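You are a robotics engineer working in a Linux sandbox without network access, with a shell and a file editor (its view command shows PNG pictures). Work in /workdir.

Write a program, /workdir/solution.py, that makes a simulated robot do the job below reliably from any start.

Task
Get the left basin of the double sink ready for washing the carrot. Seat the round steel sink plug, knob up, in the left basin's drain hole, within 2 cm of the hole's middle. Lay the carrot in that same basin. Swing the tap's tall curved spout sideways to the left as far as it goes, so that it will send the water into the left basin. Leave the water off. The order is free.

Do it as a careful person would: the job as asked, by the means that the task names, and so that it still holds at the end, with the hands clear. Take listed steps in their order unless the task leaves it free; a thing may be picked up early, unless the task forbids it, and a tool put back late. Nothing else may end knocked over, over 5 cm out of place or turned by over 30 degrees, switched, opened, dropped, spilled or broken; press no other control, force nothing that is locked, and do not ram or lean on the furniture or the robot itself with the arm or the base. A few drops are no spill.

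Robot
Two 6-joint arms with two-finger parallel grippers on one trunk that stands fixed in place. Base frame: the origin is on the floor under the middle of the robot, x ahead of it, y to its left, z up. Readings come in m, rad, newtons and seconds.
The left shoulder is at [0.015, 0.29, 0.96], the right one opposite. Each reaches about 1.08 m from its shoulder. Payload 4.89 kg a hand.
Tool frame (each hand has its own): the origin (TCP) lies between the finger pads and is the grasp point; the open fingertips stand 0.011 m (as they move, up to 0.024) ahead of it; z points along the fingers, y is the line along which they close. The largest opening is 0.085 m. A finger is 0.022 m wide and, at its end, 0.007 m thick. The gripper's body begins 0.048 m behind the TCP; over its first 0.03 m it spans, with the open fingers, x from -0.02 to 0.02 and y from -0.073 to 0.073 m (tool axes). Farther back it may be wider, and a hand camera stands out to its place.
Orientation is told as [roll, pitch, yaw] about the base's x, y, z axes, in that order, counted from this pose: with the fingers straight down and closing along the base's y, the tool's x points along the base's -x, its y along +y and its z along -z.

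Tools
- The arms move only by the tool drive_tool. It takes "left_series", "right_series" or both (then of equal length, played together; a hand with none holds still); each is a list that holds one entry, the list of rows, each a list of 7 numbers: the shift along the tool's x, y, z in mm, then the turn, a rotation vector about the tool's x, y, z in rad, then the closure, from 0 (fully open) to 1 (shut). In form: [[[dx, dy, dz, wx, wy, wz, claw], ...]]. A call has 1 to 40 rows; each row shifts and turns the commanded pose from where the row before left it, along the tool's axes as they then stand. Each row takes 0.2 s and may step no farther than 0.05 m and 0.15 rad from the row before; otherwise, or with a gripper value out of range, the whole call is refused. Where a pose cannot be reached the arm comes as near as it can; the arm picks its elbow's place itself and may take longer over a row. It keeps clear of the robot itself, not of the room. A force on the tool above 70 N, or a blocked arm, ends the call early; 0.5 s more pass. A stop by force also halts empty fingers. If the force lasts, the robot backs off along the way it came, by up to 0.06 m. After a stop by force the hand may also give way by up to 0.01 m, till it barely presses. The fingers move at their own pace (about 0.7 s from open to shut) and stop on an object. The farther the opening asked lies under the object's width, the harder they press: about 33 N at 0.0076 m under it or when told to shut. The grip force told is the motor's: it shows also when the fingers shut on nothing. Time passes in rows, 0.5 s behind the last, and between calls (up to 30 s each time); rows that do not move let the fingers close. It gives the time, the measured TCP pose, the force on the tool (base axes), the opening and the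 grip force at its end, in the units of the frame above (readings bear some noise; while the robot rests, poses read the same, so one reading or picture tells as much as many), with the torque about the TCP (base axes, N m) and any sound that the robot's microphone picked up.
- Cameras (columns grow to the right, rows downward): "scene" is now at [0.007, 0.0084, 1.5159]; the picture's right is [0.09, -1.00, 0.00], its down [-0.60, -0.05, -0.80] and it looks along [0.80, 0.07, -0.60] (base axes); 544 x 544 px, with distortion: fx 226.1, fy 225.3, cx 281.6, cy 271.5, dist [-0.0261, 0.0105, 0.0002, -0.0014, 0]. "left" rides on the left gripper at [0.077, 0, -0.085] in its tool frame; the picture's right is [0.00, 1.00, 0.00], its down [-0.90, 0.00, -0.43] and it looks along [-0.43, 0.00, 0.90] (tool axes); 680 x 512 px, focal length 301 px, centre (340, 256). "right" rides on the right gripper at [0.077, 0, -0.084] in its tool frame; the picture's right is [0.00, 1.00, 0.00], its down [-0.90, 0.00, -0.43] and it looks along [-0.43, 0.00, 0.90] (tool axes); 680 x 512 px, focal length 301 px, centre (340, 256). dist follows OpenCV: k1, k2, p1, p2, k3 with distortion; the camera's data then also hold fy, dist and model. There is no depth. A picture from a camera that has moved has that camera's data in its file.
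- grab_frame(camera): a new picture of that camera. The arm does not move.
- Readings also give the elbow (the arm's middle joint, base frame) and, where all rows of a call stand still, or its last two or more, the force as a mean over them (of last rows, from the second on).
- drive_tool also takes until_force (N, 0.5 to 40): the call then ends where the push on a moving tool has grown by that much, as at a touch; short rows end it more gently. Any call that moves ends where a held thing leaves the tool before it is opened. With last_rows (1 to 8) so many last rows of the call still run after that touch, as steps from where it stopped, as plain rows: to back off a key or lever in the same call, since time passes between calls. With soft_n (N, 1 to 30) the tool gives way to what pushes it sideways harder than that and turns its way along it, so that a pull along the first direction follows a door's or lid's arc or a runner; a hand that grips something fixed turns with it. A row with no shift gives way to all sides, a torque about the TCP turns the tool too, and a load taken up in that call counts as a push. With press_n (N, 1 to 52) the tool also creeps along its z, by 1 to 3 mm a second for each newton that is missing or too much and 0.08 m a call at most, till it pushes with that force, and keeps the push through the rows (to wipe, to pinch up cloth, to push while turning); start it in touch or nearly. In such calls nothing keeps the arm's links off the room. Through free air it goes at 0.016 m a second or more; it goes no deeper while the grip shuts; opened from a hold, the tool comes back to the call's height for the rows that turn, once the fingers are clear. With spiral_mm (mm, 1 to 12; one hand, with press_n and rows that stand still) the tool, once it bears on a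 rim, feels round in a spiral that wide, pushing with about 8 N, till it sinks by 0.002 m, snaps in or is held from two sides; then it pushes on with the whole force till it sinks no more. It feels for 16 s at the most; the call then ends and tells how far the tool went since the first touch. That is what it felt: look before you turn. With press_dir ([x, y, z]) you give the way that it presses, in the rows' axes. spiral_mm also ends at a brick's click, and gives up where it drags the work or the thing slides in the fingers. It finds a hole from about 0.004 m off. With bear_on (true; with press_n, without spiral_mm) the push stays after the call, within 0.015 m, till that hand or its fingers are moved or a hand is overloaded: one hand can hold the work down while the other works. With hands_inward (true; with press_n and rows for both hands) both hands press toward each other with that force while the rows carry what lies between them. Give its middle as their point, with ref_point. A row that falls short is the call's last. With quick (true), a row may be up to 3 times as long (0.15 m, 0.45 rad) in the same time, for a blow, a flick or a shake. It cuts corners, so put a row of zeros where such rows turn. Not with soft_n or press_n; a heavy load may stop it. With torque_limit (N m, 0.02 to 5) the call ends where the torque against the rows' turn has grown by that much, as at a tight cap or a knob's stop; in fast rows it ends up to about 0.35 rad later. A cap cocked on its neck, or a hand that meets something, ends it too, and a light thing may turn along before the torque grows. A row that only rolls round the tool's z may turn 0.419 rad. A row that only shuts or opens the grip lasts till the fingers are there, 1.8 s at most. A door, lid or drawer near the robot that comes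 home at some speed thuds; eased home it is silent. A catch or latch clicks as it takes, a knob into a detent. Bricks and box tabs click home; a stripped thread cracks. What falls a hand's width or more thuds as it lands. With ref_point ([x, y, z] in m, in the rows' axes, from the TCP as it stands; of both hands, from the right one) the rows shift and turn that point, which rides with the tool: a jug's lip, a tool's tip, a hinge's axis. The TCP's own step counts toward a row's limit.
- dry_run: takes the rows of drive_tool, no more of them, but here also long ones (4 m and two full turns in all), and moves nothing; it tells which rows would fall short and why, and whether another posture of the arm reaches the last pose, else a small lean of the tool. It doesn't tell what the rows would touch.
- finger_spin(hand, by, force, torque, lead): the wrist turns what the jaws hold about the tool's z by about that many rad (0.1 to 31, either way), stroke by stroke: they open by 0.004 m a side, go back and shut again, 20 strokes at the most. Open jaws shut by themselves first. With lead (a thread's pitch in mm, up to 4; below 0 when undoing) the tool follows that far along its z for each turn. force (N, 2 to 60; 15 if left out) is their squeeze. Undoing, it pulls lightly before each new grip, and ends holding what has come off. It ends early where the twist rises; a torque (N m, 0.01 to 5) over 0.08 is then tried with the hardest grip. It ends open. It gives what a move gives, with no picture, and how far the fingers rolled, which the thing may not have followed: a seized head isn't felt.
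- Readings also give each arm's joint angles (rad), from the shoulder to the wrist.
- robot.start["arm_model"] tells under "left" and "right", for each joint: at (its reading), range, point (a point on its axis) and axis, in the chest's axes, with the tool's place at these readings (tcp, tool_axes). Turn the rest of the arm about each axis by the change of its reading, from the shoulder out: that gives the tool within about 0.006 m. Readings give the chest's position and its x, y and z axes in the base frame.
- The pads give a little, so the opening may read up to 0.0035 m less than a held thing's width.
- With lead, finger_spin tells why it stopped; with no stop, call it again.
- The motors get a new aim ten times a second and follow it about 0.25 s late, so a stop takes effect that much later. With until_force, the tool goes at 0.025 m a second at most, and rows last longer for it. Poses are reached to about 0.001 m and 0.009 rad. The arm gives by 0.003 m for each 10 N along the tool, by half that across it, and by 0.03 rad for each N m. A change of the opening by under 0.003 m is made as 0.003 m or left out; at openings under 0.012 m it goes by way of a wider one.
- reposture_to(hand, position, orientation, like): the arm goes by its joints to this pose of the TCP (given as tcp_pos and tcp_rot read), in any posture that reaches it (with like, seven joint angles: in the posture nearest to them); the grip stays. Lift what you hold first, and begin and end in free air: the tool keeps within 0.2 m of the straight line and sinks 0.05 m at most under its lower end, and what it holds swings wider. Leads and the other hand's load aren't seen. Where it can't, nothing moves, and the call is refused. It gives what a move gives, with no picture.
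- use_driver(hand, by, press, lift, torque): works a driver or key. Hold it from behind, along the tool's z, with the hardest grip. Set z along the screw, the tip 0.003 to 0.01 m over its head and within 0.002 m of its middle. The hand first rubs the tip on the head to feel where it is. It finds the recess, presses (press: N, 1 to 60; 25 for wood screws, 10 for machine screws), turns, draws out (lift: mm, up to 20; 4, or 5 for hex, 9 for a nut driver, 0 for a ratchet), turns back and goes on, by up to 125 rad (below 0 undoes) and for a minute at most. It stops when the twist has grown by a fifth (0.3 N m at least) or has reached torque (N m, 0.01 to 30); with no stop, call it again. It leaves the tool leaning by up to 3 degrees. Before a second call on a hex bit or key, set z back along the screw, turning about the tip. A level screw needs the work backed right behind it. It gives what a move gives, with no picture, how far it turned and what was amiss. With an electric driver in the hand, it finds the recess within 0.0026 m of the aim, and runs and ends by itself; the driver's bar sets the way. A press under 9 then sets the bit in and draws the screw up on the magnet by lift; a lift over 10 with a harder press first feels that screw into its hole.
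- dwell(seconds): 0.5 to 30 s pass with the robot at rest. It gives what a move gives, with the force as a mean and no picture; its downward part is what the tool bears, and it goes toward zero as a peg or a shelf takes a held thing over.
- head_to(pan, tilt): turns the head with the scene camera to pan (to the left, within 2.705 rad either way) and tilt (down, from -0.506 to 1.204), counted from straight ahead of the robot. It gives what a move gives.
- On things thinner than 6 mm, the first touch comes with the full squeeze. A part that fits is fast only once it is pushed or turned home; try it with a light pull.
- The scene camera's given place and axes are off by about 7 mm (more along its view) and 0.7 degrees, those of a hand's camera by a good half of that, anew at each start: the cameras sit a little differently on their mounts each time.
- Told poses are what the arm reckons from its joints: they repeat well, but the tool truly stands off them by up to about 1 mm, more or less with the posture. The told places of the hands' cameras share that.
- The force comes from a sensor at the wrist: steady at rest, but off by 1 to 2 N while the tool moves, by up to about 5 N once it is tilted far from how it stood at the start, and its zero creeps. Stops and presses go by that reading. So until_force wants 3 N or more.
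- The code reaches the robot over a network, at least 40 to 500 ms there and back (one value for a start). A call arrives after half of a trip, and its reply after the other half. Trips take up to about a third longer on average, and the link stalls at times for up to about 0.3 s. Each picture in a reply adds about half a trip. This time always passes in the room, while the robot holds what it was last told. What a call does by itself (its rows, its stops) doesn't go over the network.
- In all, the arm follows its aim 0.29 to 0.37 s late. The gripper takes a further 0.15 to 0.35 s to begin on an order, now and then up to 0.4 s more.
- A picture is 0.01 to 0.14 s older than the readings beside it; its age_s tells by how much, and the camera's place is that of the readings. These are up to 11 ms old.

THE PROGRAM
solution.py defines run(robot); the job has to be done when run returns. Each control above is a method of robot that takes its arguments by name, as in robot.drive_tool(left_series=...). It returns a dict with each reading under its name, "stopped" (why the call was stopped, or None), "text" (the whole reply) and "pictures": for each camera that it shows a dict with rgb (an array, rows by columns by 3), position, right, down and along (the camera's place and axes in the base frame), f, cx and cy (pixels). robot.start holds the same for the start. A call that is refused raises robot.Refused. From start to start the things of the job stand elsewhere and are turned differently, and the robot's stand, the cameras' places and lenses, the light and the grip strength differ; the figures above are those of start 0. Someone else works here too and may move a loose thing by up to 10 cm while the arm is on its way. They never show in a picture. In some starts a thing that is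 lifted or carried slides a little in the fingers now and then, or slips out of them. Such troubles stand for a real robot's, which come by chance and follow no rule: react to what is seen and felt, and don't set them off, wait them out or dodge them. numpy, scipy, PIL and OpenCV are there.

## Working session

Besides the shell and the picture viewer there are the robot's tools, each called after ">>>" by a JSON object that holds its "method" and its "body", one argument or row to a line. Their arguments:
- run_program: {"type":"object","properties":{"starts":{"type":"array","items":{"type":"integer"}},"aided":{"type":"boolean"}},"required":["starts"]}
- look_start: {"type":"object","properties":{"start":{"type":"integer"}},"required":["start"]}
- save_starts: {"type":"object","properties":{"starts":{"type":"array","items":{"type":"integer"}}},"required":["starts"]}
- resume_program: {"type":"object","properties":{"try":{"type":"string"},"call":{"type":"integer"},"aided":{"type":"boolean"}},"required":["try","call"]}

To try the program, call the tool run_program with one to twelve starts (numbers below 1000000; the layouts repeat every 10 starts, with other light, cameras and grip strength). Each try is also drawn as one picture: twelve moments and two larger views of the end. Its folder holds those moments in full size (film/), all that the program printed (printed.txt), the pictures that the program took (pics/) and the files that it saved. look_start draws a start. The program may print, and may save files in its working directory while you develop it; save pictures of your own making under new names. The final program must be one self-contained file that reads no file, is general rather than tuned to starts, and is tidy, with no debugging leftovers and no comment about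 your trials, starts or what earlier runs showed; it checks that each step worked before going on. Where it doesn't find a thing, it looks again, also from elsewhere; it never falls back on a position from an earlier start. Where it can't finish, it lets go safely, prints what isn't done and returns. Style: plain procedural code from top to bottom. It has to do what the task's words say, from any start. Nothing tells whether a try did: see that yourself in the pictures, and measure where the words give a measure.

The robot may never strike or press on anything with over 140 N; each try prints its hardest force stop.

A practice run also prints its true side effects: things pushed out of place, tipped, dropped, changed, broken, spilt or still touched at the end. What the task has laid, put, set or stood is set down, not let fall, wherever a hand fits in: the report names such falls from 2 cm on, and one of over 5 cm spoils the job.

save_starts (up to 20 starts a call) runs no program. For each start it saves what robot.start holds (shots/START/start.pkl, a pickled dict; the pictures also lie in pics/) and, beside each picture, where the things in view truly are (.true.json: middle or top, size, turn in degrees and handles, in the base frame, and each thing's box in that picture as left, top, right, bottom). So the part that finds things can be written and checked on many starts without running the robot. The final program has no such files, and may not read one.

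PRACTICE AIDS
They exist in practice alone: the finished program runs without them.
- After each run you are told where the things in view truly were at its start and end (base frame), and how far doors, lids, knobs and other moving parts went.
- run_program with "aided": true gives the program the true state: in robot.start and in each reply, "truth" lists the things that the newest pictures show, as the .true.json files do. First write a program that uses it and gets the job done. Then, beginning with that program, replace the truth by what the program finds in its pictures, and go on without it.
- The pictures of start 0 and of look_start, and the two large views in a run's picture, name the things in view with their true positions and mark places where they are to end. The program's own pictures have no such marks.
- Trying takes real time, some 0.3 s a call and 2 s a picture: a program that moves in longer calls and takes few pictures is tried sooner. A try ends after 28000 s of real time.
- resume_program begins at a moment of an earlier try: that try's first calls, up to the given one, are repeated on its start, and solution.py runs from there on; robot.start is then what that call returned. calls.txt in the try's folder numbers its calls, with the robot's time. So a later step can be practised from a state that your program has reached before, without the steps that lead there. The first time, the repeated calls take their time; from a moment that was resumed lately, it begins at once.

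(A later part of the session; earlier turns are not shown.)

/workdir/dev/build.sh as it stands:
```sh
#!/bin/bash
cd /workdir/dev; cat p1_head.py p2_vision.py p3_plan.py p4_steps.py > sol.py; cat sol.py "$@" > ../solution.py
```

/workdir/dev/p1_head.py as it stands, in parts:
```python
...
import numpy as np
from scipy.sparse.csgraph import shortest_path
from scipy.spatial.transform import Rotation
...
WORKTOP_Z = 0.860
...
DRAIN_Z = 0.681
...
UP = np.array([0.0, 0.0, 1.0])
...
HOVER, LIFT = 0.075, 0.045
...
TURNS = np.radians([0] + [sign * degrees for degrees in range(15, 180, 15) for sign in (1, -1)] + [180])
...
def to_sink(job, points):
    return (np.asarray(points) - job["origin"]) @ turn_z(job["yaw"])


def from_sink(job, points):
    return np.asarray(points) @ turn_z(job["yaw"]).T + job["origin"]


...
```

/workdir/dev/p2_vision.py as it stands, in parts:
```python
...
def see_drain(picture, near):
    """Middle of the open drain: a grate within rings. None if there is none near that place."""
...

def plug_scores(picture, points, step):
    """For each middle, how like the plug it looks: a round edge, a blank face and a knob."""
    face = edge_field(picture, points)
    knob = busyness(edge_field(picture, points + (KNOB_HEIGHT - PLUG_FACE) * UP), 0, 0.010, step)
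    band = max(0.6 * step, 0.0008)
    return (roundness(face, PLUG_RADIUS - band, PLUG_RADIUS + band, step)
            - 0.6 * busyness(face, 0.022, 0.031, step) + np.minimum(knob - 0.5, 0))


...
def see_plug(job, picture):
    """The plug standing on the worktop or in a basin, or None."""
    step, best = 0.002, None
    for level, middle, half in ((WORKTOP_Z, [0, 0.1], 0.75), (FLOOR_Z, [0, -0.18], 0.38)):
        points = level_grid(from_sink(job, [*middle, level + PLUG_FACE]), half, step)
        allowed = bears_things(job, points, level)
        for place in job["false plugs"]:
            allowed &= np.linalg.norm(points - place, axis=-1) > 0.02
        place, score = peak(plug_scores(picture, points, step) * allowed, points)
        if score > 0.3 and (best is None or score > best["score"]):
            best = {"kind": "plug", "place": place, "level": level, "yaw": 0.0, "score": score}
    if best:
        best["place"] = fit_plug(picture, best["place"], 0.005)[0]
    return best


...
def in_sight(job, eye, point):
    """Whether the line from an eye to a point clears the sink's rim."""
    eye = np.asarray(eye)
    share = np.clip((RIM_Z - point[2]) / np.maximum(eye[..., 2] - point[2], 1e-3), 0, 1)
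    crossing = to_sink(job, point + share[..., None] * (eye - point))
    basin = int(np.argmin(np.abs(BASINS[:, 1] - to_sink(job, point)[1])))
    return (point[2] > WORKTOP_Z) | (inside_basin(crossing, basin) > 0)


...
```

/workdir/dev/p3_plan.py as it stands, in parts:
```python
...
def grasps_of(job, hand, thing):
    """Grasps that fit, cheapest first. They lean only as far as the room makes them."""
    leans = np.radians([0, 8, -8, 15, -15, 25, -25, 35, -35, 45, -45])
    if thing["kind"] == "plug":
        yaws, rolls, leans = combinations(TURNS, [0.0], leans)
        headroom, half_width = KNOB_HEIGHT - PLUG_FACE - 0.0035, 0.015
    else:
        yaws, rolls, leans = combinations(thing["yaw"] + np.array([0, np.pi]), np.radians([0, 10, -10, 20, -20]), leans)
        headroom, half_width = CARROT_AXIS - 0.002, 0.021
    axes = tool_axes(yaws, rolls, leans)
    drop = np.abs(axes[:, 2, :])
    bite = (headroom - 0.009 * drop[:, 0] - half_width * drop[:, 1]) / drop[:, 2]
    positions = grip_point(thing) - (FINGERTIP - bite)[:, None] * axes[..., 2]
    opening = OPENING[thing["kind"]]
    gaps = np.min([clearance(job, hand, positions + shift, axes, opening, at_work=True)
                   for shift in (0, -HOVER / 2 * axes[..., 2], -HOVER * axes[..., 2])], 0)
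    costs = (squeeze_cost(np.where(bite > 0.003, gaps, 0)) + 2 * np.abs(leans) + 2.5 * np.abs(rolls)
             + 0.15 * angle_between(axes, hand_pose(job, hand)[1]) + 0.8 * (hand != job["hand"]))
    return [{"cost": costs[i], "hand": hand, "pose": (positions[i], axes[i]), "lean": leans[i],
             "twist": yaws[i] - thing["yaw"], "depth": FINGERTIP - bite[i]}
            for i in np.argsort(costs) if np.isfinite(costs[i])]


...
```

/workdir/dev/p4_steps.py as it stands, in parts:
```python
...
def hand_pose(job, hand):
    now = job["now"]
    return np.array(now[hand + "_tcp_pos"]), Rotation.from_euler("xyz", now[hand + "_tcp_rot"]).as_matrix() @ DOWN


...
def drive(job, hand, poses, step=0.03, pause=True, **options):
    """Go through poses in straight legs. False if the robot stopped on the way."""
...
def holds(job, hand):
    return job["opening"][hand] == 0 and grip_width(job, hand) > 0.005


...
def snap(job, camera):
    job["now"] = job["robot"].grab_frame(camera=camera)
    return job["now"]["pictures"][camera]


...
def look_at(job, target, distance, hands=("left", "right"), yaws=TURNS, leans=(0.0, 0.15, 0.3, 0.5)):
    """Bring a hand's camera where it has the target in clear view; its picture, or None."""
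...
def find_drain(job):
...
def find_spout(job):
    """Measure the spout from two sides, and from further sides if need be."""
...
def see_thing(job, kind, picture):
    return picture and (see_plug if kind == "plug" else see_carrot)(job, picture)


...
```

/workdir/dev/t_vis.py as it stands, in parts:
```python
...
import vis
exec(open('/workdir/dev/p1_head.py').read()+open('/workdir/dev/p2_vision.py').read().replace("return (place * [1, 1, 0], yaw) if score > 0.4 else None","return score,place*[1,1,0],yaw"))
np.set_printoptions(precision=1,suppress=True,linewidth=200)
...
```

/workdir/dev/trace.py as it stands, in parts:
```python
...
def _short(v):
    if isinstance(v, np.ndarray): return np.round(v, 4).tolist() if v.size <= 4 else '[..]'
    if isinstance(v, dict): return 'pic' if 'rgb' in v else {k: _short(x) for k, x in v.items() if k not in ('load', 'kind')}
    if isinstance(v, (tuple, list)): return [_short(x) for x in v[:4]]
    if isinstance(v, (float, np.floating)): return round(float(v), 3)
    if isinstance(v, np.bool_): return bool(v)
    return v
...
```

```bash
cd /workdir; cat dev/p4_steps.py; cat dev/trace.py
```

```text
# ---------------------------------------------------------------- motion

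def hand_pose(job, hand):
    now = job["now"]
    return np.array(now[hand + "_tcp_pos"]), Rotation.from_euler("xyz", now[hand + "_tcp_rot"]).as_matrix() @ DOWN


def grip_width(job, hand):
    return job["now"][hand + "_grip_width"]


def drive(job, hand, poses, step=0.03, pause=True, **options):
    """Go through poses in straight legs. False if the robot stopped on the way."""
    claw = 1 - job["opening"][hand] / FULL_OPENING
    (position, axes), rows = hand_pose(job, hand), []
    for goal, goal_axes in poses:
        turn = Rotation.from_matrix(axes.T @ goal_axes).as_rotvec()
        count = int(np.ceil(max(np.linalg.norm(goal - position) / step, np.linalg.norm(turn) / 0.1, 1)))
        if rows and pause:
            rows.append([0.0] * 6 + [claw])
        for share in np.arange(count) / count:
            shift = (goal - position) @ axes @ Rotation.from_rotvec(turn * share).as_matrix()
            rows.append([float(value) for value in (*(1000 * shift / count), *(turn / count), claw)])
        position, axes = goal, goal_axes
    for first in range(0, len(rows), 40):
        job["now"] = job["robot"].drive_tool(**{hand + "_series": [rows[first:first + 40]]}, **options)
        if job["now"]["stopped"]:
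            return False
    return True


def set_fingers(job, hand, opening):
    job["opening"][hand] = opening
    job["now"] = job["robot"].drive_tool(**{hand + "_series": [[[0.0] * 6 + [1 - opening / FULL_OPENING]]]})


def holds(job, hand):
    return job["opening"][hand] == 0 and grip_width(job, hand) > 0.005


def travel(job, hand, goal, load=None):
    """Go to a pose by a free path. False if it isn't reached or the load is lost."""
    opening = max(job["opening"][hand], grip_width(job, hand))
    for attempt in range(4):
        position, axes = hand_pose(job, hand)
        if load is not None and not holds(job, hand):
            return False
        if np.linalg.norm(position - goal[0]) < 0.004 and angle_between(axes, goal[1]) < 0.03:
            return True
        path = attempt < 3 and find_path(job, hand, (position, axes), goal, opening, load)
        if not path:
            return False
        low = min(position[2], goal[0][2]) < RIM_Z
        drive(job, hand, path, 0.02 if low or load is not None else 0.03)


def park(job, hand):
    return travel(job, hand, (np.array([0.32, 0.42 * SIDE[hand], 1.28]), DOWN))


def take_turn(job, hand):
    """Make room for this hand by parking the other."""
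    job["hand"] = hand
    park(job, "right" if hand == "left" else "left")


# ---------------------------------------------------------------- looking

def snap(job, camera):
    job["now"] = job["robot"].grab_frame(camera=camera)
    return job["now"]["pictures"][camera]


def turn_head(job, pan, tilt):
    job["now"] = job["robot"].head_to(pan=float(pan), tilt=float(tilt))


def look_at(job, target, distance, hands=("left", "right"), yaws=TURNS, leans=(0.0, 0.15, 0.3, 0.5)):
    """Bring a hand's camera where it has the target in clear view; its picture, or None."""
    yaws, leans = combinations(yaws, leans)
    axes = tool_axes(yaws, 0.0, leans)
    eyes = target - distance * axes @ unit(np.array([-0.27, 0, 1]))
    positions = eyes - axes @ HAND_CAMERA
    options = []
    for hand in hands:
        gaps = clearance(job, hand, positions, axes, FULL_OPENING) * in_sight(job, eyes, target)
        costs = squeeze_cost(gaps) + np.abs(leans - leans[0]) + 0.4 * np.abs(yaws - yaws[0]) + (hand != hands[0])
        options += [(costs[i], hand, i) for i in np.argsort(costs)[:2] if np.isfinite(costs[i])]
    for _, hand, index in sorted(options):
        take_turn(job, hand)
        job["opening"][hand] = FULL_OPENING
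        if travel(job, hand, (positions[index], axes[index])):
            if grip_width(job, hand) < FULL_OPENING - 0.005:
                set_fingers(job, hand, FULL_OPENING)
            return snap(job, hand)
    return None


def find_sink(job):
    pictures = list(job["now"]["pictures"].values())
    for pan, tilt in ((0.0, 0.75), (-0.4, 0.65), (0.4, 0.65), (None, None)):
        found = see_sink(pictures)
        if found or pan is None:
            break
        turn_head(job, pan, tilt)
        pictures = [snap(job, "scene")]
    if found:
        job["origin"], job["yaw"] = found
    return found is not None


def find_drain(job):
    for distance, yaws in ((0.38, TURNS), (0.28, TURNS), (0.33, TURNS - 0.8), (0.33, TURNS + 0.8)):
        near = from_sink(job, DRAIN_Z * UP)
        picture = look_at(job, near, distance, yaws=yaws)
        job["drain"] = picture and see_drain(picture, near)
        if job["drain"] is not None:
            job["origin"] = job["drain"] * [1, 1, 0]
            return True
    return False


def find_spout(job):
    """Measure the spout from two sides, and from further sides if need be."""
    target = from_sink(job, [*TAP_SEAT, 1.10])
    pictures = []
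    for yaw in (-0.15, 0.4, 0.1, 0.6):
        picture = look_at(job, target, 0.44, ("right",), job["yaw"] + yaw + np.array([0, -0.1, 0.1]), (1.0, 0.8, 1.2))
        pictures += [picture] if picture else []
        found = len(pictures) > 1 and see_spout(job, pictures, TAP_SEAT, 0.04)
        if found:
            job["spout"] = found
            mark_obstacles(job)
            return True
    return False


def see_thing(job, kind, picture):
    return picture and (see_plug if kind == "plug" else see_carrot)(job, picture)


def find_thing(job, kind):
    """Look for a thing from the head, then from above: first where it was last, then all over."""
    mark_obstacles(job)
    thing = see_thing(job, kind, snap(job, "scene"))
    places = [from_sink(job, place) for place in SEARCH_PLACES]
    if job["last seen"].get(kind) is not None:
        places.sort(key=lambda place: np.linalg.norm((place - job["last seen"][kind])[:2]))
    for place in places:
        if thing:
            break
        hands = ("left", "right") if to_sink(job, place)[1] > -0.2 else ("right", "left")
        thing = see_thing(job, kind, look_at(job, place, 0.38, hands)) or see_thing(job, kind, snap(job, "scene"))
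    job["things"][kind] = thing
    return thing


# ---------------------------------------------------------------- handling

def hover_over(job, kind):
    """Bring the open hand over a thing until a close look agrees with the plan; that plan, or None."""
    thing, plan = job["things"][kind] or find_thing(job, kind), None
    for _ in range(6):
        if thing is None:
            return None
        mark_obstacles(job, but=kind)
        plan = plan_for(job, thing)
        if plan is None:
            return None
        hand, (position, axes) = plan["hand"], plan["pose"]
        mark_obstacles(job)
        take_turn(job, hand)
        job["opening"][hand] = OPENING[kind]
        if not travel(job, hand, (position - HOVER * axes[:, 2], axes)):
            return None
        if abs(grip_width(job, hand) - OPENING[kind]) > 0.005:
            set_fingers(job, hand, OPENING[kind])
        seen = job["things"][kind] = see_thing(job, kind, snap(job, hand))
        job["last seen"][kind] = thing["place"]
        if seen is None:
            seen = find_thing(job, kind)
        else:
            shift = seen["place"] - thing["place"]
            turn = (seen["yaw"] - thing["yaw"] + np.pi) % (2 * np.pi) - np.pi
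            if np.linalg.norm(shift) < 0.012 and abs(turn) < 0.12:
                return dict(plan, pose=(position + shift, turn_z(turn) @ axes))
        thing = seen
    return None


def pick_up(job, kind, plan):
    """Go down, grip and lift. False, with the hand open and raised, if nothing sound is held."""
    hand, (position, axes) = plan["hand"], plan["pose"]
    above = (position - HOVER * axes[:, 2], axes)
    job["things"][kind] = None
    mark_obstacles(job)
    drive(job, hand, [(position - 0.04 * axes[:, 2], axes)], 0.015)
    drive(job, hand, [(position, axes)], 0.005, until_force=6)
    if np.linalg.norm(hand_pose(job, hand)[0] - position) < 0.006:
        set_fingers(job, hand, 0.0)
        if GRIP_WIDTHS[kind][0] < grip_width(job, hand) < GRIP_WIDTHS[kind][1]:
            drive(job, hand, [(position + LIFT * axes[:, 2] / axes[2, 2], axes)], 0.012)
            if holds(job, hand):
                return True
    set_fingers(job, hand, OPENING[kind])
    drive(job, hand, [above], 0.015)
    return False


def set_down(job, kind, plan):
    """Carry the thing, lower it till it touches and let go. False if it was lost on the way."""
    hand, (position, axes) = plan["hand"], plan["rest"]
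    arrived = travel(job, hand, (position + LIFT * UP, axes), plan["load"])
    if arrived and kind == "plug":
        here = hand_pose(job, hand)[0]
        expected = here + plan["depth"] * axes[:, 2] - (KNOB_HEIGHT - PLUG_FACE) * UP
        face, score = fit_plug(snap(job, hand), expected)
        if score > -0.3:
            position = position - (face - expected)
            drive(job, hand, [(position + LIFT * UP, axes)])
    if not arrived:
        position, axes = hand_pose(job, hand)
    job["last seen"][kind] = position
    if holds(job, hand):
        lower(job, hand, position[2] if arrived else FLOOR_Z + 0.03)
    carried = holds(job, hand)
    set_fingers(job, hand, OPENING[kind] - 0.01)
    position, axes = hand_pose(job, hand)
    if carried:
        drive(job, hand, [(position - HOVER * axes[:, 2], axes)], 0.015)
    return arrived and carried


def lower(job, hand, height):
    """Sink till the load bears on something, and press on it more firmly if that is too early."""
    position, axes = hand_pose(job, hand)
    goal = (np.array([*position[:2], height - 0.02]), axes)
    drive(job, hand, [goal], 0.003, until_force=5)
    if holds(job, hand) and hand_pose(job, hand)[0][2] > height + 0.004:
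        drive(job, hand, [goal], 0.002, until_force=10)


def move_thing(job, kind):
    """One attempt to bring a thing to its place in the basin."""
    job["set down"].discard(kind)
    plan = hover_over(job, kind)
    if plan is None:
        job["things"][kind] = None
    elif pick_up(job, kind, plan) and set_down(job, kind, plan) and plan["spot"] is None:
        job["set down"].add(kind)


def lies_right(job, kind):
    thing = job["things"][kind]
    if thing is None or thing["level"] != FLOOR_Z:
        return False
    if kind == "plug":
        return np.linalg.norm((thing["place"] - job["drain"])[:2]) < 0.010
    return inside_basin(to_sink(job, body_of(thing)[:, :3]), 0).min() > 0.015


def check_basin(job):
    """Look into the basin and keep only those things as done that lie right there."""
    for distance in (0.38, 0.28):
        picture = look_at(job, job["drain"], distance)
        for kind in KINDS:
            seen = see_thing(job, kind, picture)
            if kind in job["set down"] or (seen and seen["level"] == FLOOR_Z):
                job["things"][kind] = seen
        if all(job["things"][kind] for kind in job["set down"]):
            break
    job["set down"] = {kind for kind in job["set down"] if lies_right(job, kind)}
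    mark_obstacles(job)


def fill_basin(job):
    attempts = dict.fromkeys(KINDS, 0)
    while True:
        open_kinds = [kind for kind in KINDS if kind not in job["set down"] and attempts[kind] < 7]
        if not open_kinds:
            return
        carrot = job["things"]["carrot"]
        kind = open_kinds[-1] if carrot and carrot["level"] == FLOOR_Z else open_kinds[0]
        attempts[kind] += 1
        move_thing(job, kind)
        if kind in job["set down"]:
            check_basin(job)


def push_pose(job, angle, out=0.0):
    """The shut fingers, pointing at the riser, level with the end of the spout at this angle."""
    pivot, radius = job["spout"]["pivot"], SPOUT_REACH - 0.003 + out
    place = [pivot[0] - radius * np.cos(angle), pivot[1] - radius * np.sin(angle), SPOUT_TIP_Z + 0.022]
    return from_sink(job, place), tool_axes(job["yaw"] + 0.6 * angle, 0.0, 1.0)


def finger_angle(job):
    offset = job["spout"]["pivot"] - to_sink(job, hand_pose(job, "right")[0])[:2]
    return np.arctan2(offset[1], offset[0])


def swing_spout(job):
    """Push the spout round with the side of the shut fingers till it meets its stop."""
    begin = job["spout"]["angle"] + 0.38
    take_turn(job, "right")
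    job["opening"]["right"] = 0.0
    if not travel(job, "right", push_pose(job, begin, 0.07)):
        return False
    set_fingers(job, "right", 0.0)
    angle, firm = begin, False
    if drive(job, "right", [push_pose(job, begin)], 0.005, until_force=6):
        for _ in range(5):
            arc = [push_pose(job, a) for a in np.arange(angle - 0.02, -1.9, -0.02)]
            free = drive(job, "right", arc, 0.004, pause=False, until_force=6)
            firm = not free and abs(finger_angle(job) - angle) < 0.03
            angle = finger_angle(job)
            if firm or free:
                break
        drive(job, "right", [push_pose(job, angle + 0.15)], 0.008)
    drive(job, "right", [push_pose(job, finger_angle(job), 0.08)], 0.015)
    job["spout"]["angle"] = angle - 0.15
    mark_obstacles(job)
    if not find_spout(job):
        return False
    tip = spout_line(job["spout"]["pivot"], job["spout"]["angle"])[-1]
    return firm and abs(job["spout"]["angle"] - (angle - 0.15)) < 0.15 and inside_basin(tip, 0) > 0.01


def measure_arm(model, chest):
    """Link lengths and the shoulder's place, from the robot's own description of an arm."""
    points, axes = np.array(model["point"]), np.array(model["axis"])
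    return {"shoulder": points[0] + chest,
            "upper": np.linalg.norm(np.cross(points[3] - points[1], axes[1])),
            "fore": np.linalg.norm(np.cross(points[4] - points[3], axes[1])),
            "offset": abs((points[5] - points[0]) @ axes[1]),
            "wrist": np.linalg.norm(np.cross(points[6] - points[5], axes[6])),
            "tool": abs((model["tcp"] - points[5]) @ axes[6])}


def new_job(robot):
    start = robot.start
    return {"robot": robot, "now": start, "hand": "left", "opening": dict.fromkeys(SIDE, FULL_OPENING),
            "arms": {hand: measure_arm(start["arm_model"][hand], start["chest position"]) for hand in SIDE},
            "origin": None, "yaw": 0.0, "drain": None, "spout": None, "swung": False, "obstacles": [],
            "things": dict.fromkeys(KINDS), "last seen": {}, "set down": set(), "false plugs": []}


def run(robot):
    job = new_job(robot)
    if find_sink(job):
        for kind in KINDS:
            job["things"][kind] = see_thing(job, kind, robot.start["pictures"]["scene"])
        mark_obstacles(job)
        if find_drain(job) and find_spout(job):
            fill_basin(job)
            job["swung"] = any(swing_spout(job) for _ in range(3))
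        for hand in SIDE:
            park(job, hand)
    print("set down", job["set down"], "swung", job["swung"])


import pickle as _pk
def _short(v):
    if isinstance(v, np.ndarray): return np.round(v, 4).tolist() if v.size <= 4 else '[..]'
    if isinstance(v, dict): return 'pic' if 'rgb' in v else {k: _short(x) for k, x in v.items() if k not in ('load', 'kind')}
    if isinstance(v, (tuple, list)): return [_short(x) for x in v[:4]]
    if isinstance(v, (float, np.floating)): return round(float(v), 3)
    if isinstance(v, np.bool_): return bool(v)
    return v
def _wrap(name):
    f = globals()[name]
    def g(job, *a, **k):
        r = f(job, *a, **k)
        if name in ('drive', 'set_fingers'):
            n, h = job['now'], a[0]
            if n['stopped'] or name == 'set_fingers' or k.get('until_force'):
                print('   %.1f' % n['time_s'], name, h, n[h + '_tcp_pos'], n[h + '_contact_force'], 'w', n[h + '_grip_width'], k.get('until_force', ''), (n['stopped'] or '')[:90])
        elif name == 'snap':
            _N[0] += 1
            _pk.dump({'pictures': {a[0]: r}, 'truth': job['now'].get('truth'), 'origin': job['origin'], 'yaw': job['yaw'], 'by': __import__('sys')._getframe(1).f_code.co_name,
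                      'pose': hand_pose(job, a[0]) if a[0] in SIDE else None}, open('s%02d.pkl' % _N[0], 'wb'))
        elif name == 'travel':
            if not r: print('   %.1f TRAVEL FAILED' % job['now']['time_s'], a[0], _short(a[1][0]), job['now'][a[0] + '_tcp_pos'])
        else:
            extra = {'find_sink': ('origin', 'yaw'), 'find_drain': ('drain',), 'find_spout': ('spout',), 'check_basin': ('set down',)}.get(name, ())
            print('%.1f' % job['now']['time_s'], 's%02d' % _N[0], name, [x for x in a if isinstance(x, str)], _short(r), [_short(job[e]) for e in extra] or '')
        return r
    globals()[name] = g
_N = [0]
for _n in ('drive', 'set_fingers', 'snap', 'travel', 'find_sink', 'find_drain', 'find_spout', 'see_thing', 'plan_for', 'pick_up', 'set_down', 'check_basin', 'swing_spout', 'find_thing'):
    _wrap(_n)
```

```bash
cd /workdir; python - <<'E'
import re
p='dev/p4_steps.py'; s=open(p).read()
s=s.replace('''    job["now"] = job["robot"].grab_frame(camera=camera)
    return job["now"]["pictures"][camera]
''','''    return job["robot"].grab_frame(camera=camera)["pictures"][camera]
''')
open(p,'w').write(s)
p='dev/trace.py'; s=open(p).read()
s=s.replace("'truth': job['now'].get('truth'), ","")
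open(p,'w').write(s)
E
dev/build.sh trace.py; cat runs/006_start0/printed.txt | tail -20; cat dev/mont.py
```

```text
  File "<frozen runpy>", line 203, in _run_module_as_main
  File "<frozen runpy>", line 88, in _run_code
  File "solution.py", line 917, in run
    if find_drain(job) and find_spout(job):
       ~~~~~~~~~~^^^^^
  File "solution.py", line 936, in g
    r = f(job, *a, **k)
  File "solution.py", line 678, in find_drain
    picture = look_at(job, near, distance, yaws=yaws)
  File "solution.py", line 658, in look_at
    return snap(job, hand)
  File "solution.py", line 944, in g
    'pose': hand_pose(job, a[0]) if a[0] in SIDE else None}, open('s%02d.pkl' % _N[0], 'wb'))
            ~~~~~~~~~^^^^^^^^^^^
  File "solution.py", line 568, in hand_pose
    return np.array(now[hand + "_tcp_pos"]), Rotation.from_euler("xyz", now[hand + "_tcp_rot"]).as_matrix() @ DOWN
                    ~~~^^^^^^^^^^^^^^^^^^^
KeyError: 'left_tcp_pos'
import sys,pickle,numpy as np,cv2
def load(f):
    if f.endswith('.pkl'):
        r=pickle.load(open(f,'rb')); return list(r['pictures'].values())[0]['rgb'][:,:,::-1]
    return cv2.imread(f)
out=sys.argv[1]; cols=int(sys.argv[2]); sc=float(sys.argv[3]); ims=[]
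for f in sys.argv[4:]:
    im=np.ascontiguousarray(load(f)); im=cv2.resize(im,None,fx=sc,fy=sc,interpolation=cv2.INTER_AREA if sc<1 else cv2.INTER_CUBIC)
    cv2.putText(im,'/'.join(f.split('/')[-3:])[-42:],(3,12),0,.4,(0,255,255),1); ims.append(im)
h=max(i.shape[0] for i in ims); w=max(i.shape[1] for i in ims)
M=np.zeros((h*((len(ims)+cols-1)//cols),w*cols,3),np.uint8)
for k,i in enumerate(ims): M[k//cols*h:k//cols*h+i.shape[0],k%cols*w:k%cols*w+i.shape[1]]=i
cv2.imwrite(out,M)
```

>>> {"method": "run_program", "body": {
  "starts": [2]
}}

```text
start 2: the program ran to its end; ended at 153 s after 64 calls; force stops 0; side effects: none; picture: runs/007_start2/film.png
truly, at the start (base frame, m): sink plug middle [0.297, 0.234, 0.874], turned -83.0 degrees; left plug hole top [0.557, -0.032, 0.68], turned -90.0 degrees; carrot middle [0.396, 0.482, 0.876], turned -48.0 degrees; left sink basin top [0.557, -0.032, 0.684], turned -90.0 degrees; tap spout middle [0.687, -0.25, 1.131], turned to 20.0 degrees (shut 20.0, open -45.0)
truly, at the end (base frame, m): sink plug middle [0.563, -0.027, 0.697], turned -86.0 degrees; left plug hole top [0.557, -0.032, 0.68], turned -90.0 degrees; carrot middle [0.498, -0.079, 0.7], turned -43.0 degrees; left sink basin top [0.557, -0.032, 0.684], turned -90.0 degrees; tap spout middle [0.701, -0.199, 1.131], turned to -50.0 degrees (shut 20.0, open -45.0); bin liner middle [0.672, 0.568, 1.132]; scrap bin middle [0.672, 0.568, 1.102], turned -90.0 degrees
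truly, parts that move: tap spout turns from 20 (shut) to -45 (open) degrees: 20 at the start, -50 to 20 on the way, -50 at the end; tap lever turns from 0 (shut) to 35 (open) degrees: 0 at the start, 0 to 0 on the way, 0 at the end; tap temperature knob turns from 0 (shut) to 80 (open) degrees: 0 at the start, 0 to 0 on the way, 0 at the end; tip-out tray turns from 0 (shut) to 40 (open) degrees: -0 at the start, -0 to -0 on the way, -0 at the end; utensil drawer slides from 0 (shut) to 380 (open) mm: 0 at the start, 0 to 0 on the way, 0 at the end
st': [[0.555, -0.023, 0.7155], '[..]']} 
52.9 s11 see_thing ['plug'] {'place': [0.3224, 0.2904, 0.868], 'level': 0.86, 'yaw': 0.0, 'score': 0.62} 
   57.3 drive left [0.3229, 0.2906, 0.8943] [-0.2, 0.1, 0.4] w 0.0452 6 
   59.7 set_fingers left [0.3228, 0.2906, 0.8944] [0.1, 0.6, 0.8] w 0.0156  
61.2 s11 pick_up ['plug'] True 
   73.0 drive left [0.5621, -0.0276, 0.7177] [-0.5, 0.3, 0.0] w 0.0156 5 stopped in row 17 (left hand): the force on the tool changed by as much as was asked; the 
   74.4 set_fingers left [0.562, -0.0276, 0.7177] [-0.2, -0.1, 0.5] w 0.0348  
76.4 s12 set_down ['plug'] True 
79.4 s13 see_thing ['plug'] {'place': [0.561, -0.0197, 0.692], 'level': 0.684, 'yaw': 0.0, 'score': 0.642} 
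79.4 s13 see_thing ['carrot'] None 
79.4 s13 check_basin [] None [{'plug'}]
79.4 s13 plan_for [] {'cost': 0.116, 'hand': 'left', 'pose': [[0.4182, 0.4676, 0.885], '[..]'], 'lean': 0.0, 'twist': 0.0, 'depth': 0.011, 'total': 0.181, 'spot': None, 'rest': [[0.5175, -0.0958, 0.709], '[..]']} 
84.6 s14 see_thing ['carrot'] {'place': [0.4186, 0.4674, 0.874], 'level': 0.86, 'yaw': -0.843, 'misfit': 0.004} 
   88.5 drive left [0.4192, 0.4674, 0.8851] [-0.3, -0.1, 0.8] w 0.0604 6 
   90.1 set_fingers left [0.4191, 0.4673, 0.8853] [-0.3, 0.4, 0.9] w 0.0276  
91.6 s14 pick_up ['carrot'] True 
   104.3 drive left [0.5192, -0.0954, 0.7094] [-0.1, 0.6, 1.2] w 0.0276 5 stopped in row 17 (left hand): the force on the tool changed by as much as was asked; the 
   105.6 set_fingers left [0.5193, -0.0954, 0.7094] [-0.2, 0.4, 0.8] w 0.0504  
107.6 s14 set_down ['carrot'] True 
110.8 s15 see_thing ['plug'] {'place': [0.561, -0.0197, 0.692], 'level': 0.684, 'yaw': 0.0, 'score': 0.642} 
110.8 s15 see_thing ['carrot'] {'place': [0.5183, -0.0883, 0.698], 'level': 0.684, 'yaw': -0.762, 'misfit': 0.004} 
110.8 s15 check_basin [] None [{'plug', 'carrot'}]
   120.6 set_fingers right [0.5751, -0.378, 1.15] [-0.4, 0.7, -2.8] w 0.0  
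   124.3 drive right [0.6279, -0.3322, 1.1498] [0.0, 0.5, -2.7] w 0.0 6 
   140.8 drive right [0.6288, -0.1526, 1.1487] [-1.2, -1.0, -1.4] w 0.0 6 stopped in row 36 (right hand): the force on the tool changed by as much as was asked; the
   142.0 drive right [0.6286, -0.1524, 1.149] [-1.5, -3.5, -3.3] w 0.0 6 stopped in row 3 (right hand): the force on the tool changed by as much as was asked; the 
149.7 s17 find_spout [] True [{'pivot': [0.1739, -0.2189], 'angle': -0.892, 'score': 0.373}]
149.7 s17 swing_spout [] True 
set down {'plug', 'carrot'} swung True
```

View /workdir/runs/007_start2/film.png

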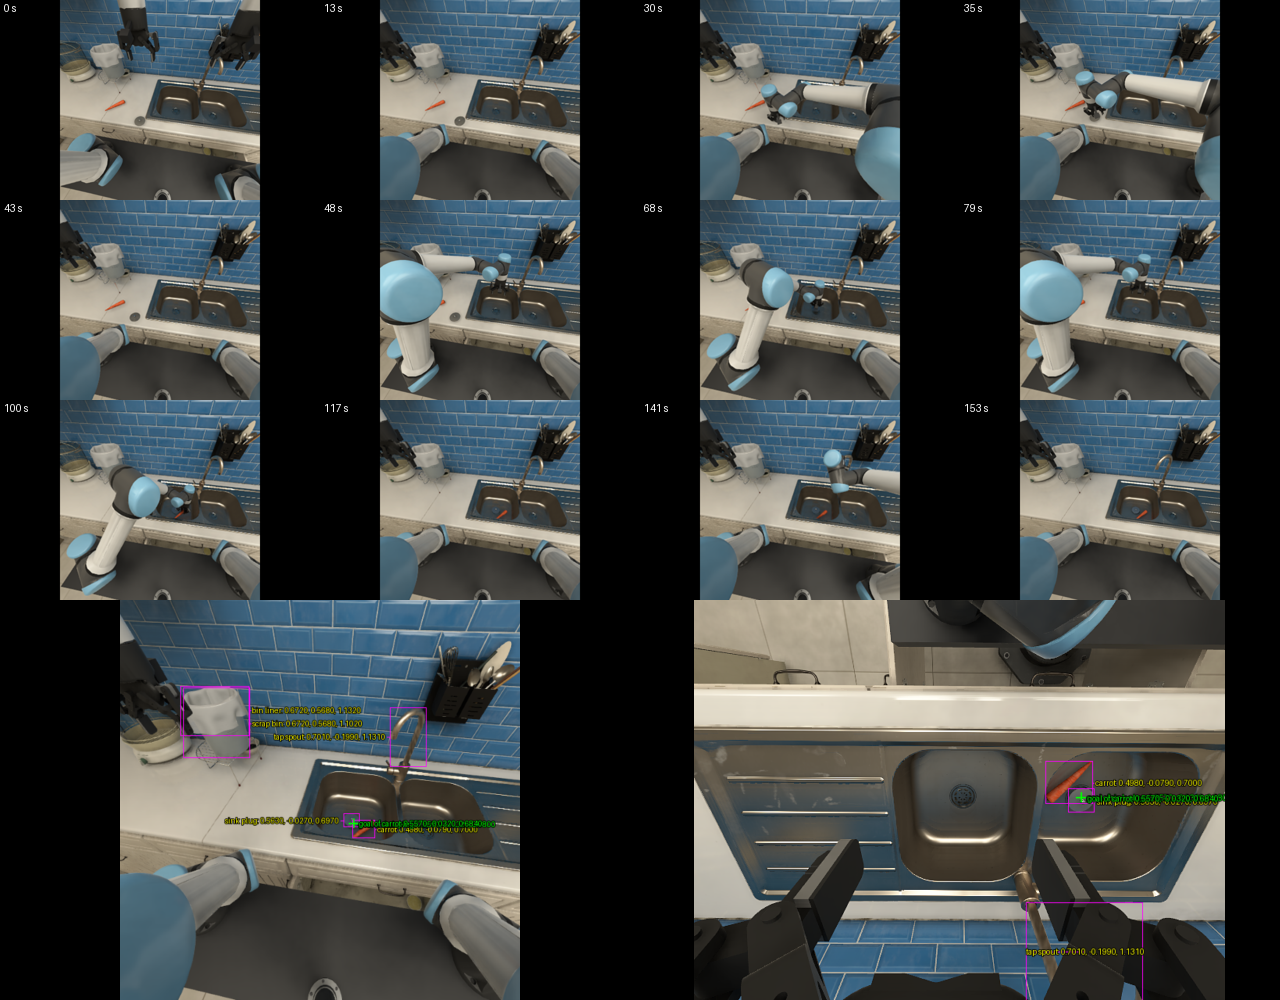

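```bash
cd /workdir; head -40 runs/007_start2/printed.txt; ls runs/007_start2 runs/007_start2/film; python dev/mont.py /tmp/m.png 4 0.6 runs/007_start2/s??.pkl
```

```text
0.0 s00 find_sink [] True [[0.56, -0.022, 0.0], 0.0]
0.0 s00 see_thing ['plug'] {'place': [0.2993, 0.24, 0.868], 'level': 0.86, 'yaw': 0.0, 'score': 0.588} 
0.0 s00 see_thing ['carrot'] {'place': [0.4182, 0.4676, 0.874], 'level': 0.86, 'yaw': -0.771, 'misfit': 0.014} 
7.4 s01 find_drain [] True [[0.555, -0.023, 0.681]]
18.1 s03 find_spout [] True [{'pivot': [0.1712, -0.2189], 'angle': 0.354, 'score': 0.282}]
18.1 s03 plan_for [] {'cost': 0.151, 'hand': 'right', 'pose': [[0.2993, 0.24, 0.8945], '[..]'], 'lean': 0.0, 'twist': 0.524, 'depth': 0.01, 'total': 0.195, 'spot': None, 'rest': [[0.555, -0.023, 0.7155], '[..]']} 
24.1 s04 see_thing ['plug'] {'place': [0.299, 0.2276, 0.868], 'level': 0.86, 'yaw': 0.0, 'score': 0.558} 
24.1 s04 plan_for [] {'cost': 0.001, 'hand': 'right', 'pose': [[0.299, 0.2276, 0.8945], '[..]'], 'lean': 0.0, 'twist': 0.524, 'depth': 0.01, 'total': 0.044, 'spot': None, 'rest': [[0.555, -0.023, 0.7155], '[..]']} 
26.1 s05 see_thing ['plug'] {'place': [0.299, 0.2283, 0.868], 'level': 0.86, 'yaw': 0.0, 'score': 0.586} 
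   30.3 drive right [0.2997, 0.2289, 0.8949] [0.2, 0.6, 0.2] w 0.0452 6 
   32.0 set_fingers right [0.2997, 0.2289, 0.8949] [0.5, 0.4, 0.2] w 0.0  
   33.5 set_fingers right [0.2997, 0.2289, 0.8949] [0.2, 0.3, 0.2] w 0.0452  
35.3 s05 pick_up ['plug'] False 
35.3 s06 see_thing ['plug'] None 
35.3 s06 see_thing ['plug'] None 
35.3 s07 see_thing ['plug'] None 
35.3 s07 see_thing ['plug'] None 
35.3 s08 see_thing ['plug'] None 
47.8 s09 see_thing ['plug'] None 
47.8 s10 see_thing ['plug'] {'place': [0.3263, 0.2877, 0.868], 'level': 0.86, 'yaw': 0.0, 'score': 0.541} 
47.8 s10 find_thing ['plug'] {'place': [0.3263, 0.2877, 0.868], 'level': 0.86, 'yaw': 0.0, 'score': 0.541} 
47.8 s10 plan_for [] {'cost': 0.001, 'hand': 'left', 'pose': [[0.3263, 0.2877, 0.8945], '[..]'], 'lean': 0.0, 'twist': 0.0, 'depth': 0.01, 'total': 0.044, 'spot': None, 'rest': [[0.555, -0.023, 0.7155], '[..]']} 
52.9 s11 see_thing ['plug'] {'place': [0.3224, 0.2904, 0.868], 'level': 0.86, 'yaw': 0.0, 'score': 0.62} 
   57.3 drive left [0.3229, 0.2906, 0.8943] [-0.2, 0.1, 0.4] w 0.0452 6 
   59.7 set_fingers left [0.3228, 0.2906, 0.8944] [0.1, 0.6, 0.8] w 0.0156  
61.2 s11 pick_up ['plug'] True 
   73.0 drive left [0.5621, -0.0276, 0.7177] [-0.5, 0.3, 0.0] w 0.0156 5 stopped in row 17 (left hand): the force on the tool changed by as much as was asked; the 
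   74.4 set_fingers left [0.562, -0.0276, 0.7177] [-0.2, -0.1, 0.5] w 0.0348  
76.4 s12 set_down ['plug'] True 
79.4 s13 see_thing ['plug'] {'place': [0.561, -0.0197, 0.692], 'level': 0.684, 'yaw': 0.0, 'score': 0.642} 
79.4 s13 see_thing ['carrot'] None 
79.4 s13 check_basin [] None [{'plug'}]
79.4 s13 plan_for [] {'cost': 0.116, 'hand': 'left', 'pose': [[0.4182, 0.4676, 0.885], '[..]'], 'lean': 0.0, 'twist': 0.0, 'depth': 0.011, 'total': 0.181, 'spot': None, 'rest': [[0.5175, -0.0958, 0.709], '[..]']} 
84.6 s14 see_thing ['carrot'] {'place': [0.4186, 0.4674, 0.874], 'level': 0.86, 'yaw': -0.843, 'misfit': 0.004} 
   88.5 drive left [0.4192, 0.4674, 0.8851] [-0.3, -0.1, 0.8] w 0.0604 6 
   90.1 set_fingers left [0.4191, 0.4673, 0.8853] [-0.3, 0.4, 0.9] w 0.0276  
91.6 s14 pick_up ['carrot'] True 
   104.3 drive left [0.5192, -0.0954, 0.7094] [-0.1, 0.6, 1.2] w 0.0276 5 stopped in row 17 (left hand): the force on the tool changed by as much as was asked; the 
   105.6 set_fingers left [0.5193, -0.0954, 0.7094] [-0.2, 0.4, 0.8] w 0.0504  
107.6 s14 set_down ['carrot'] True 
runs/007_start2:
calls.txt
film
film.png
pics
printed.txt
s01.pkl
s02.pkl
s03.pkl
s04.pkl
s05.pkl
s06.pkl
s07.pkl
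s08.pkl
s09.pkl
s10.pkl
s11.pkl
s12.pkl
s13.pkl
s14.pkl
s15.pkl
s16.pkl
s17.pkl
solution.py

runs/007_start2/film:
00_0s.png
01_13s.png
02_30s.png
03_35s.png
04_43s.png
05_48s.png
06_68s.png
07_79s.png
08_100s.png
09_117s.png
10_141s.png
11_153s.png
```

View /tmp/m.png

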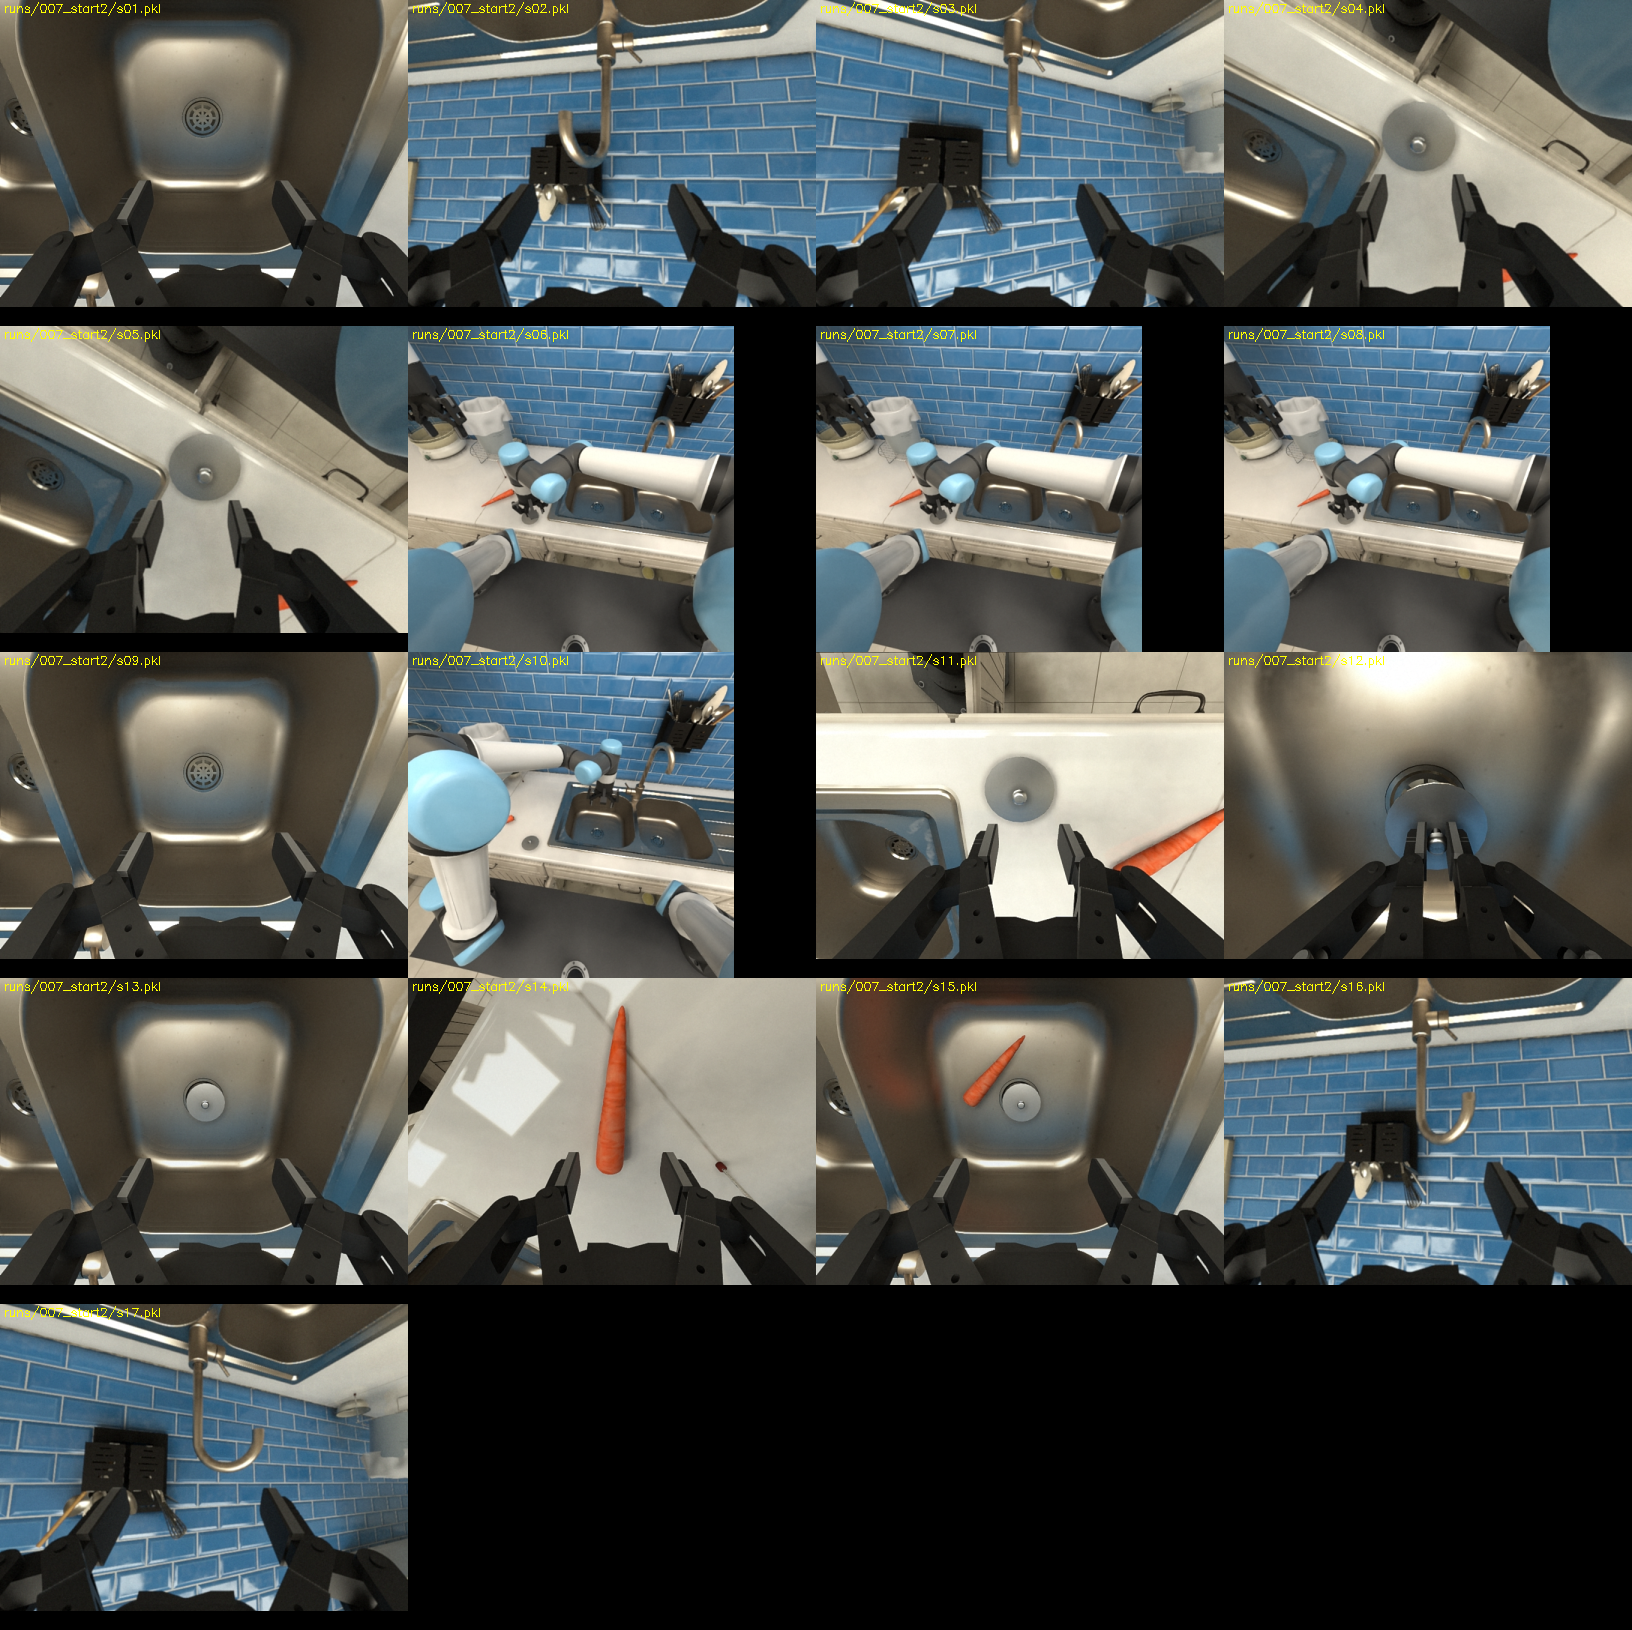

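```bash
cd /workdir; python - <<'E'
p='dev/p1_head.py'; s=open(p).read()
s=s.replace("from scipy.sparse.csgraph","from scipy.optimize import least_squares\nfrom scipy.sparse.csgraph")
open(p,'w').write(s)

p='dev/p2_vision.py'; s=open(p).read()
s=s.replace("(point[2] > WORKTOP_Z) |","(point[2] >= WORKTOP_Z) |")
s=s.replace('''        for place in job["false plugs"]:
            allowed &= np.linalg.norm(points - place, axis=-1) > 0.02
''','')
s=s.replace('''def plug_scores(''','''def reconcile(views):
    """The drain's place and the camera's shift and turn on the hand that make all views agree."""
    def misfits(unknown):
        place, shift, turn = np.split(unknown, [2, 5])
        errors = [shift / 0.003, turn / 0.006]
        for axes, eye, seen in views:
            ray, eye = Rotation.from_rotvec(axes @ turn).apply(seen - eye), eye + axes @ shift
            errors.append(((eye + ray * (DRAIN_Z - eye[2]) / ray[2])[:2] - place) / 0.0007)
        return np.concatenate(errors)

    place, shift, turn = np.split(least_squares(misfits, np.r_[views[0][2][:2], np.zeros(6)]).x, [2, 5])
    return np.r_[place, DRAIN_Z], (shift, turn)


def plug_scores(''')
open(p,'w').write(s)

p='dev/p3_plan.py'; s=open(p).read()
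s=s.replace('0.8 * (hand != job["hand"]))','0.8 * (hand != "left"))')
open(p,'w').write(s)

p='dev/p4_steps.py'; s=open(p).read()
s=s.replace('''    return job["robot"].grab_frame(camera=camera)["pictures"][camera]
''','''    """A new picture, with the camera's place and axes corrected where its mount has been measured."""
    picture = dict(job["robot"].grab_frame(camera=camera)["pictures"][camera])
    if camera in job["mounts"]:
        axes, (shift, turn) = hand_pose(job, camera)[1], job["mounts"][camera]
        picture["position"] = picture["position"] + axes @ shift
        for name in ("right", "down", "along"):
            picture[name] = Rotation.from_rotvec(axes @ turn).apply(picture[name])
    return picture
''')
a=s.index("def find_drain"); b=s.index("def find_spout")
s=s[:a]+'''def find_drain(job):
    """Measure the drain from several sides; that also tells how the left camera sits on its hand."""
    near, views = from_sink(job, DRAIN_Z * UP), []
    for distance, yaw in ((0.38, 0.0), (0.2, 1.3), (0.2, -1.3), (0.3, -0.6), (0.3, 0.6), (0.25, 0.0)):
        picture = look_at(job, near, distance, ("left",), TURNS + yaw)
        seen = see_drain(picture, near) if picture else None
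        if seen is not None:
            near = seen
            views.append((hand_pose(job, "left")[1], np.array(picture["position"]), seen))
        if len(views) == 3:
            break
    if views:
        job["drain"], job["mounts"]["left"] = reconcile(views)
        job["spout"]["pivot"] = job["spout"]["pivot"] - to_sink(job, job["drain"])[:2]
        job["origin"] = job["drain"] * [1, 1, 0]
    return bool(views)


'''+s[b:]
s=s.replace('''    job["hand"] = hand
''','')
s=s.replace('"hand": "left", ','"mounts": {}, ').replace(', "false plugs": []','')
s=s.replace("if find_drain(job) and find_spout(job):","if find_spout(job) and find_drain(job):")
s=s.replace('''    if np.linalg.norm(hand_pose(job, hand)[0] - position) < 0.006:
''','''    if np.linalg.norm(hand_pose(job, hand)[0] - position) < 0.006:
        snap(job, hand)
''')
s=s.replace('''            if holds(job, hand):
                return True
''','''            if holds(job, hand):
                snap(job, hand)
                return True
''')
a=s.index('    if arrived and kind == "plug":'); b=s.index("    if not arrived:\n")
s=s[:a]+"    snap(job, hand)\n"+s[b:]
s=s.replace('''        drive(job, hand, [(position - HOVER * axes[:, 2], axes)], 0.015)
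    return arrived''','''        drive(job, hand, [(position - HOVER * axes[:, 2], axes)], 0.015)
        see_thing(job, kind, snap(job, hand))
    return arrived''')
s=s.replace('''    thing = see_thing(job, kind, snap(job, "scene"))
    places''','''    thing = None
    for camera in ("left", "scene"):
        thing = thing or see_thing(job, kind, snap(job, camera))
    places''')
open(p,'w').write(s)
p='dev/trace.py'; s=open(p).read()
s=s.replace("'find_drain': ('drain',)","'find_drain': ('drain', 'mounts')")
s=s.replace("print('   %.1f' % n","_p('   %.1f' % n").replace("print('   %.1f TRAVEL","_p('   %.1f TRAVEL").replace("print('%.1f' % job","_p('%.1f' % job")
s=s.replace("def _short(v):","def _p(*a):\n    with open('log.txt', 'a') as f: print(*a, file=f)\ndef _short(v):")
open(p,'w').write(s)
E
dev/build.sh trace.py
```

```text
(no output)
```

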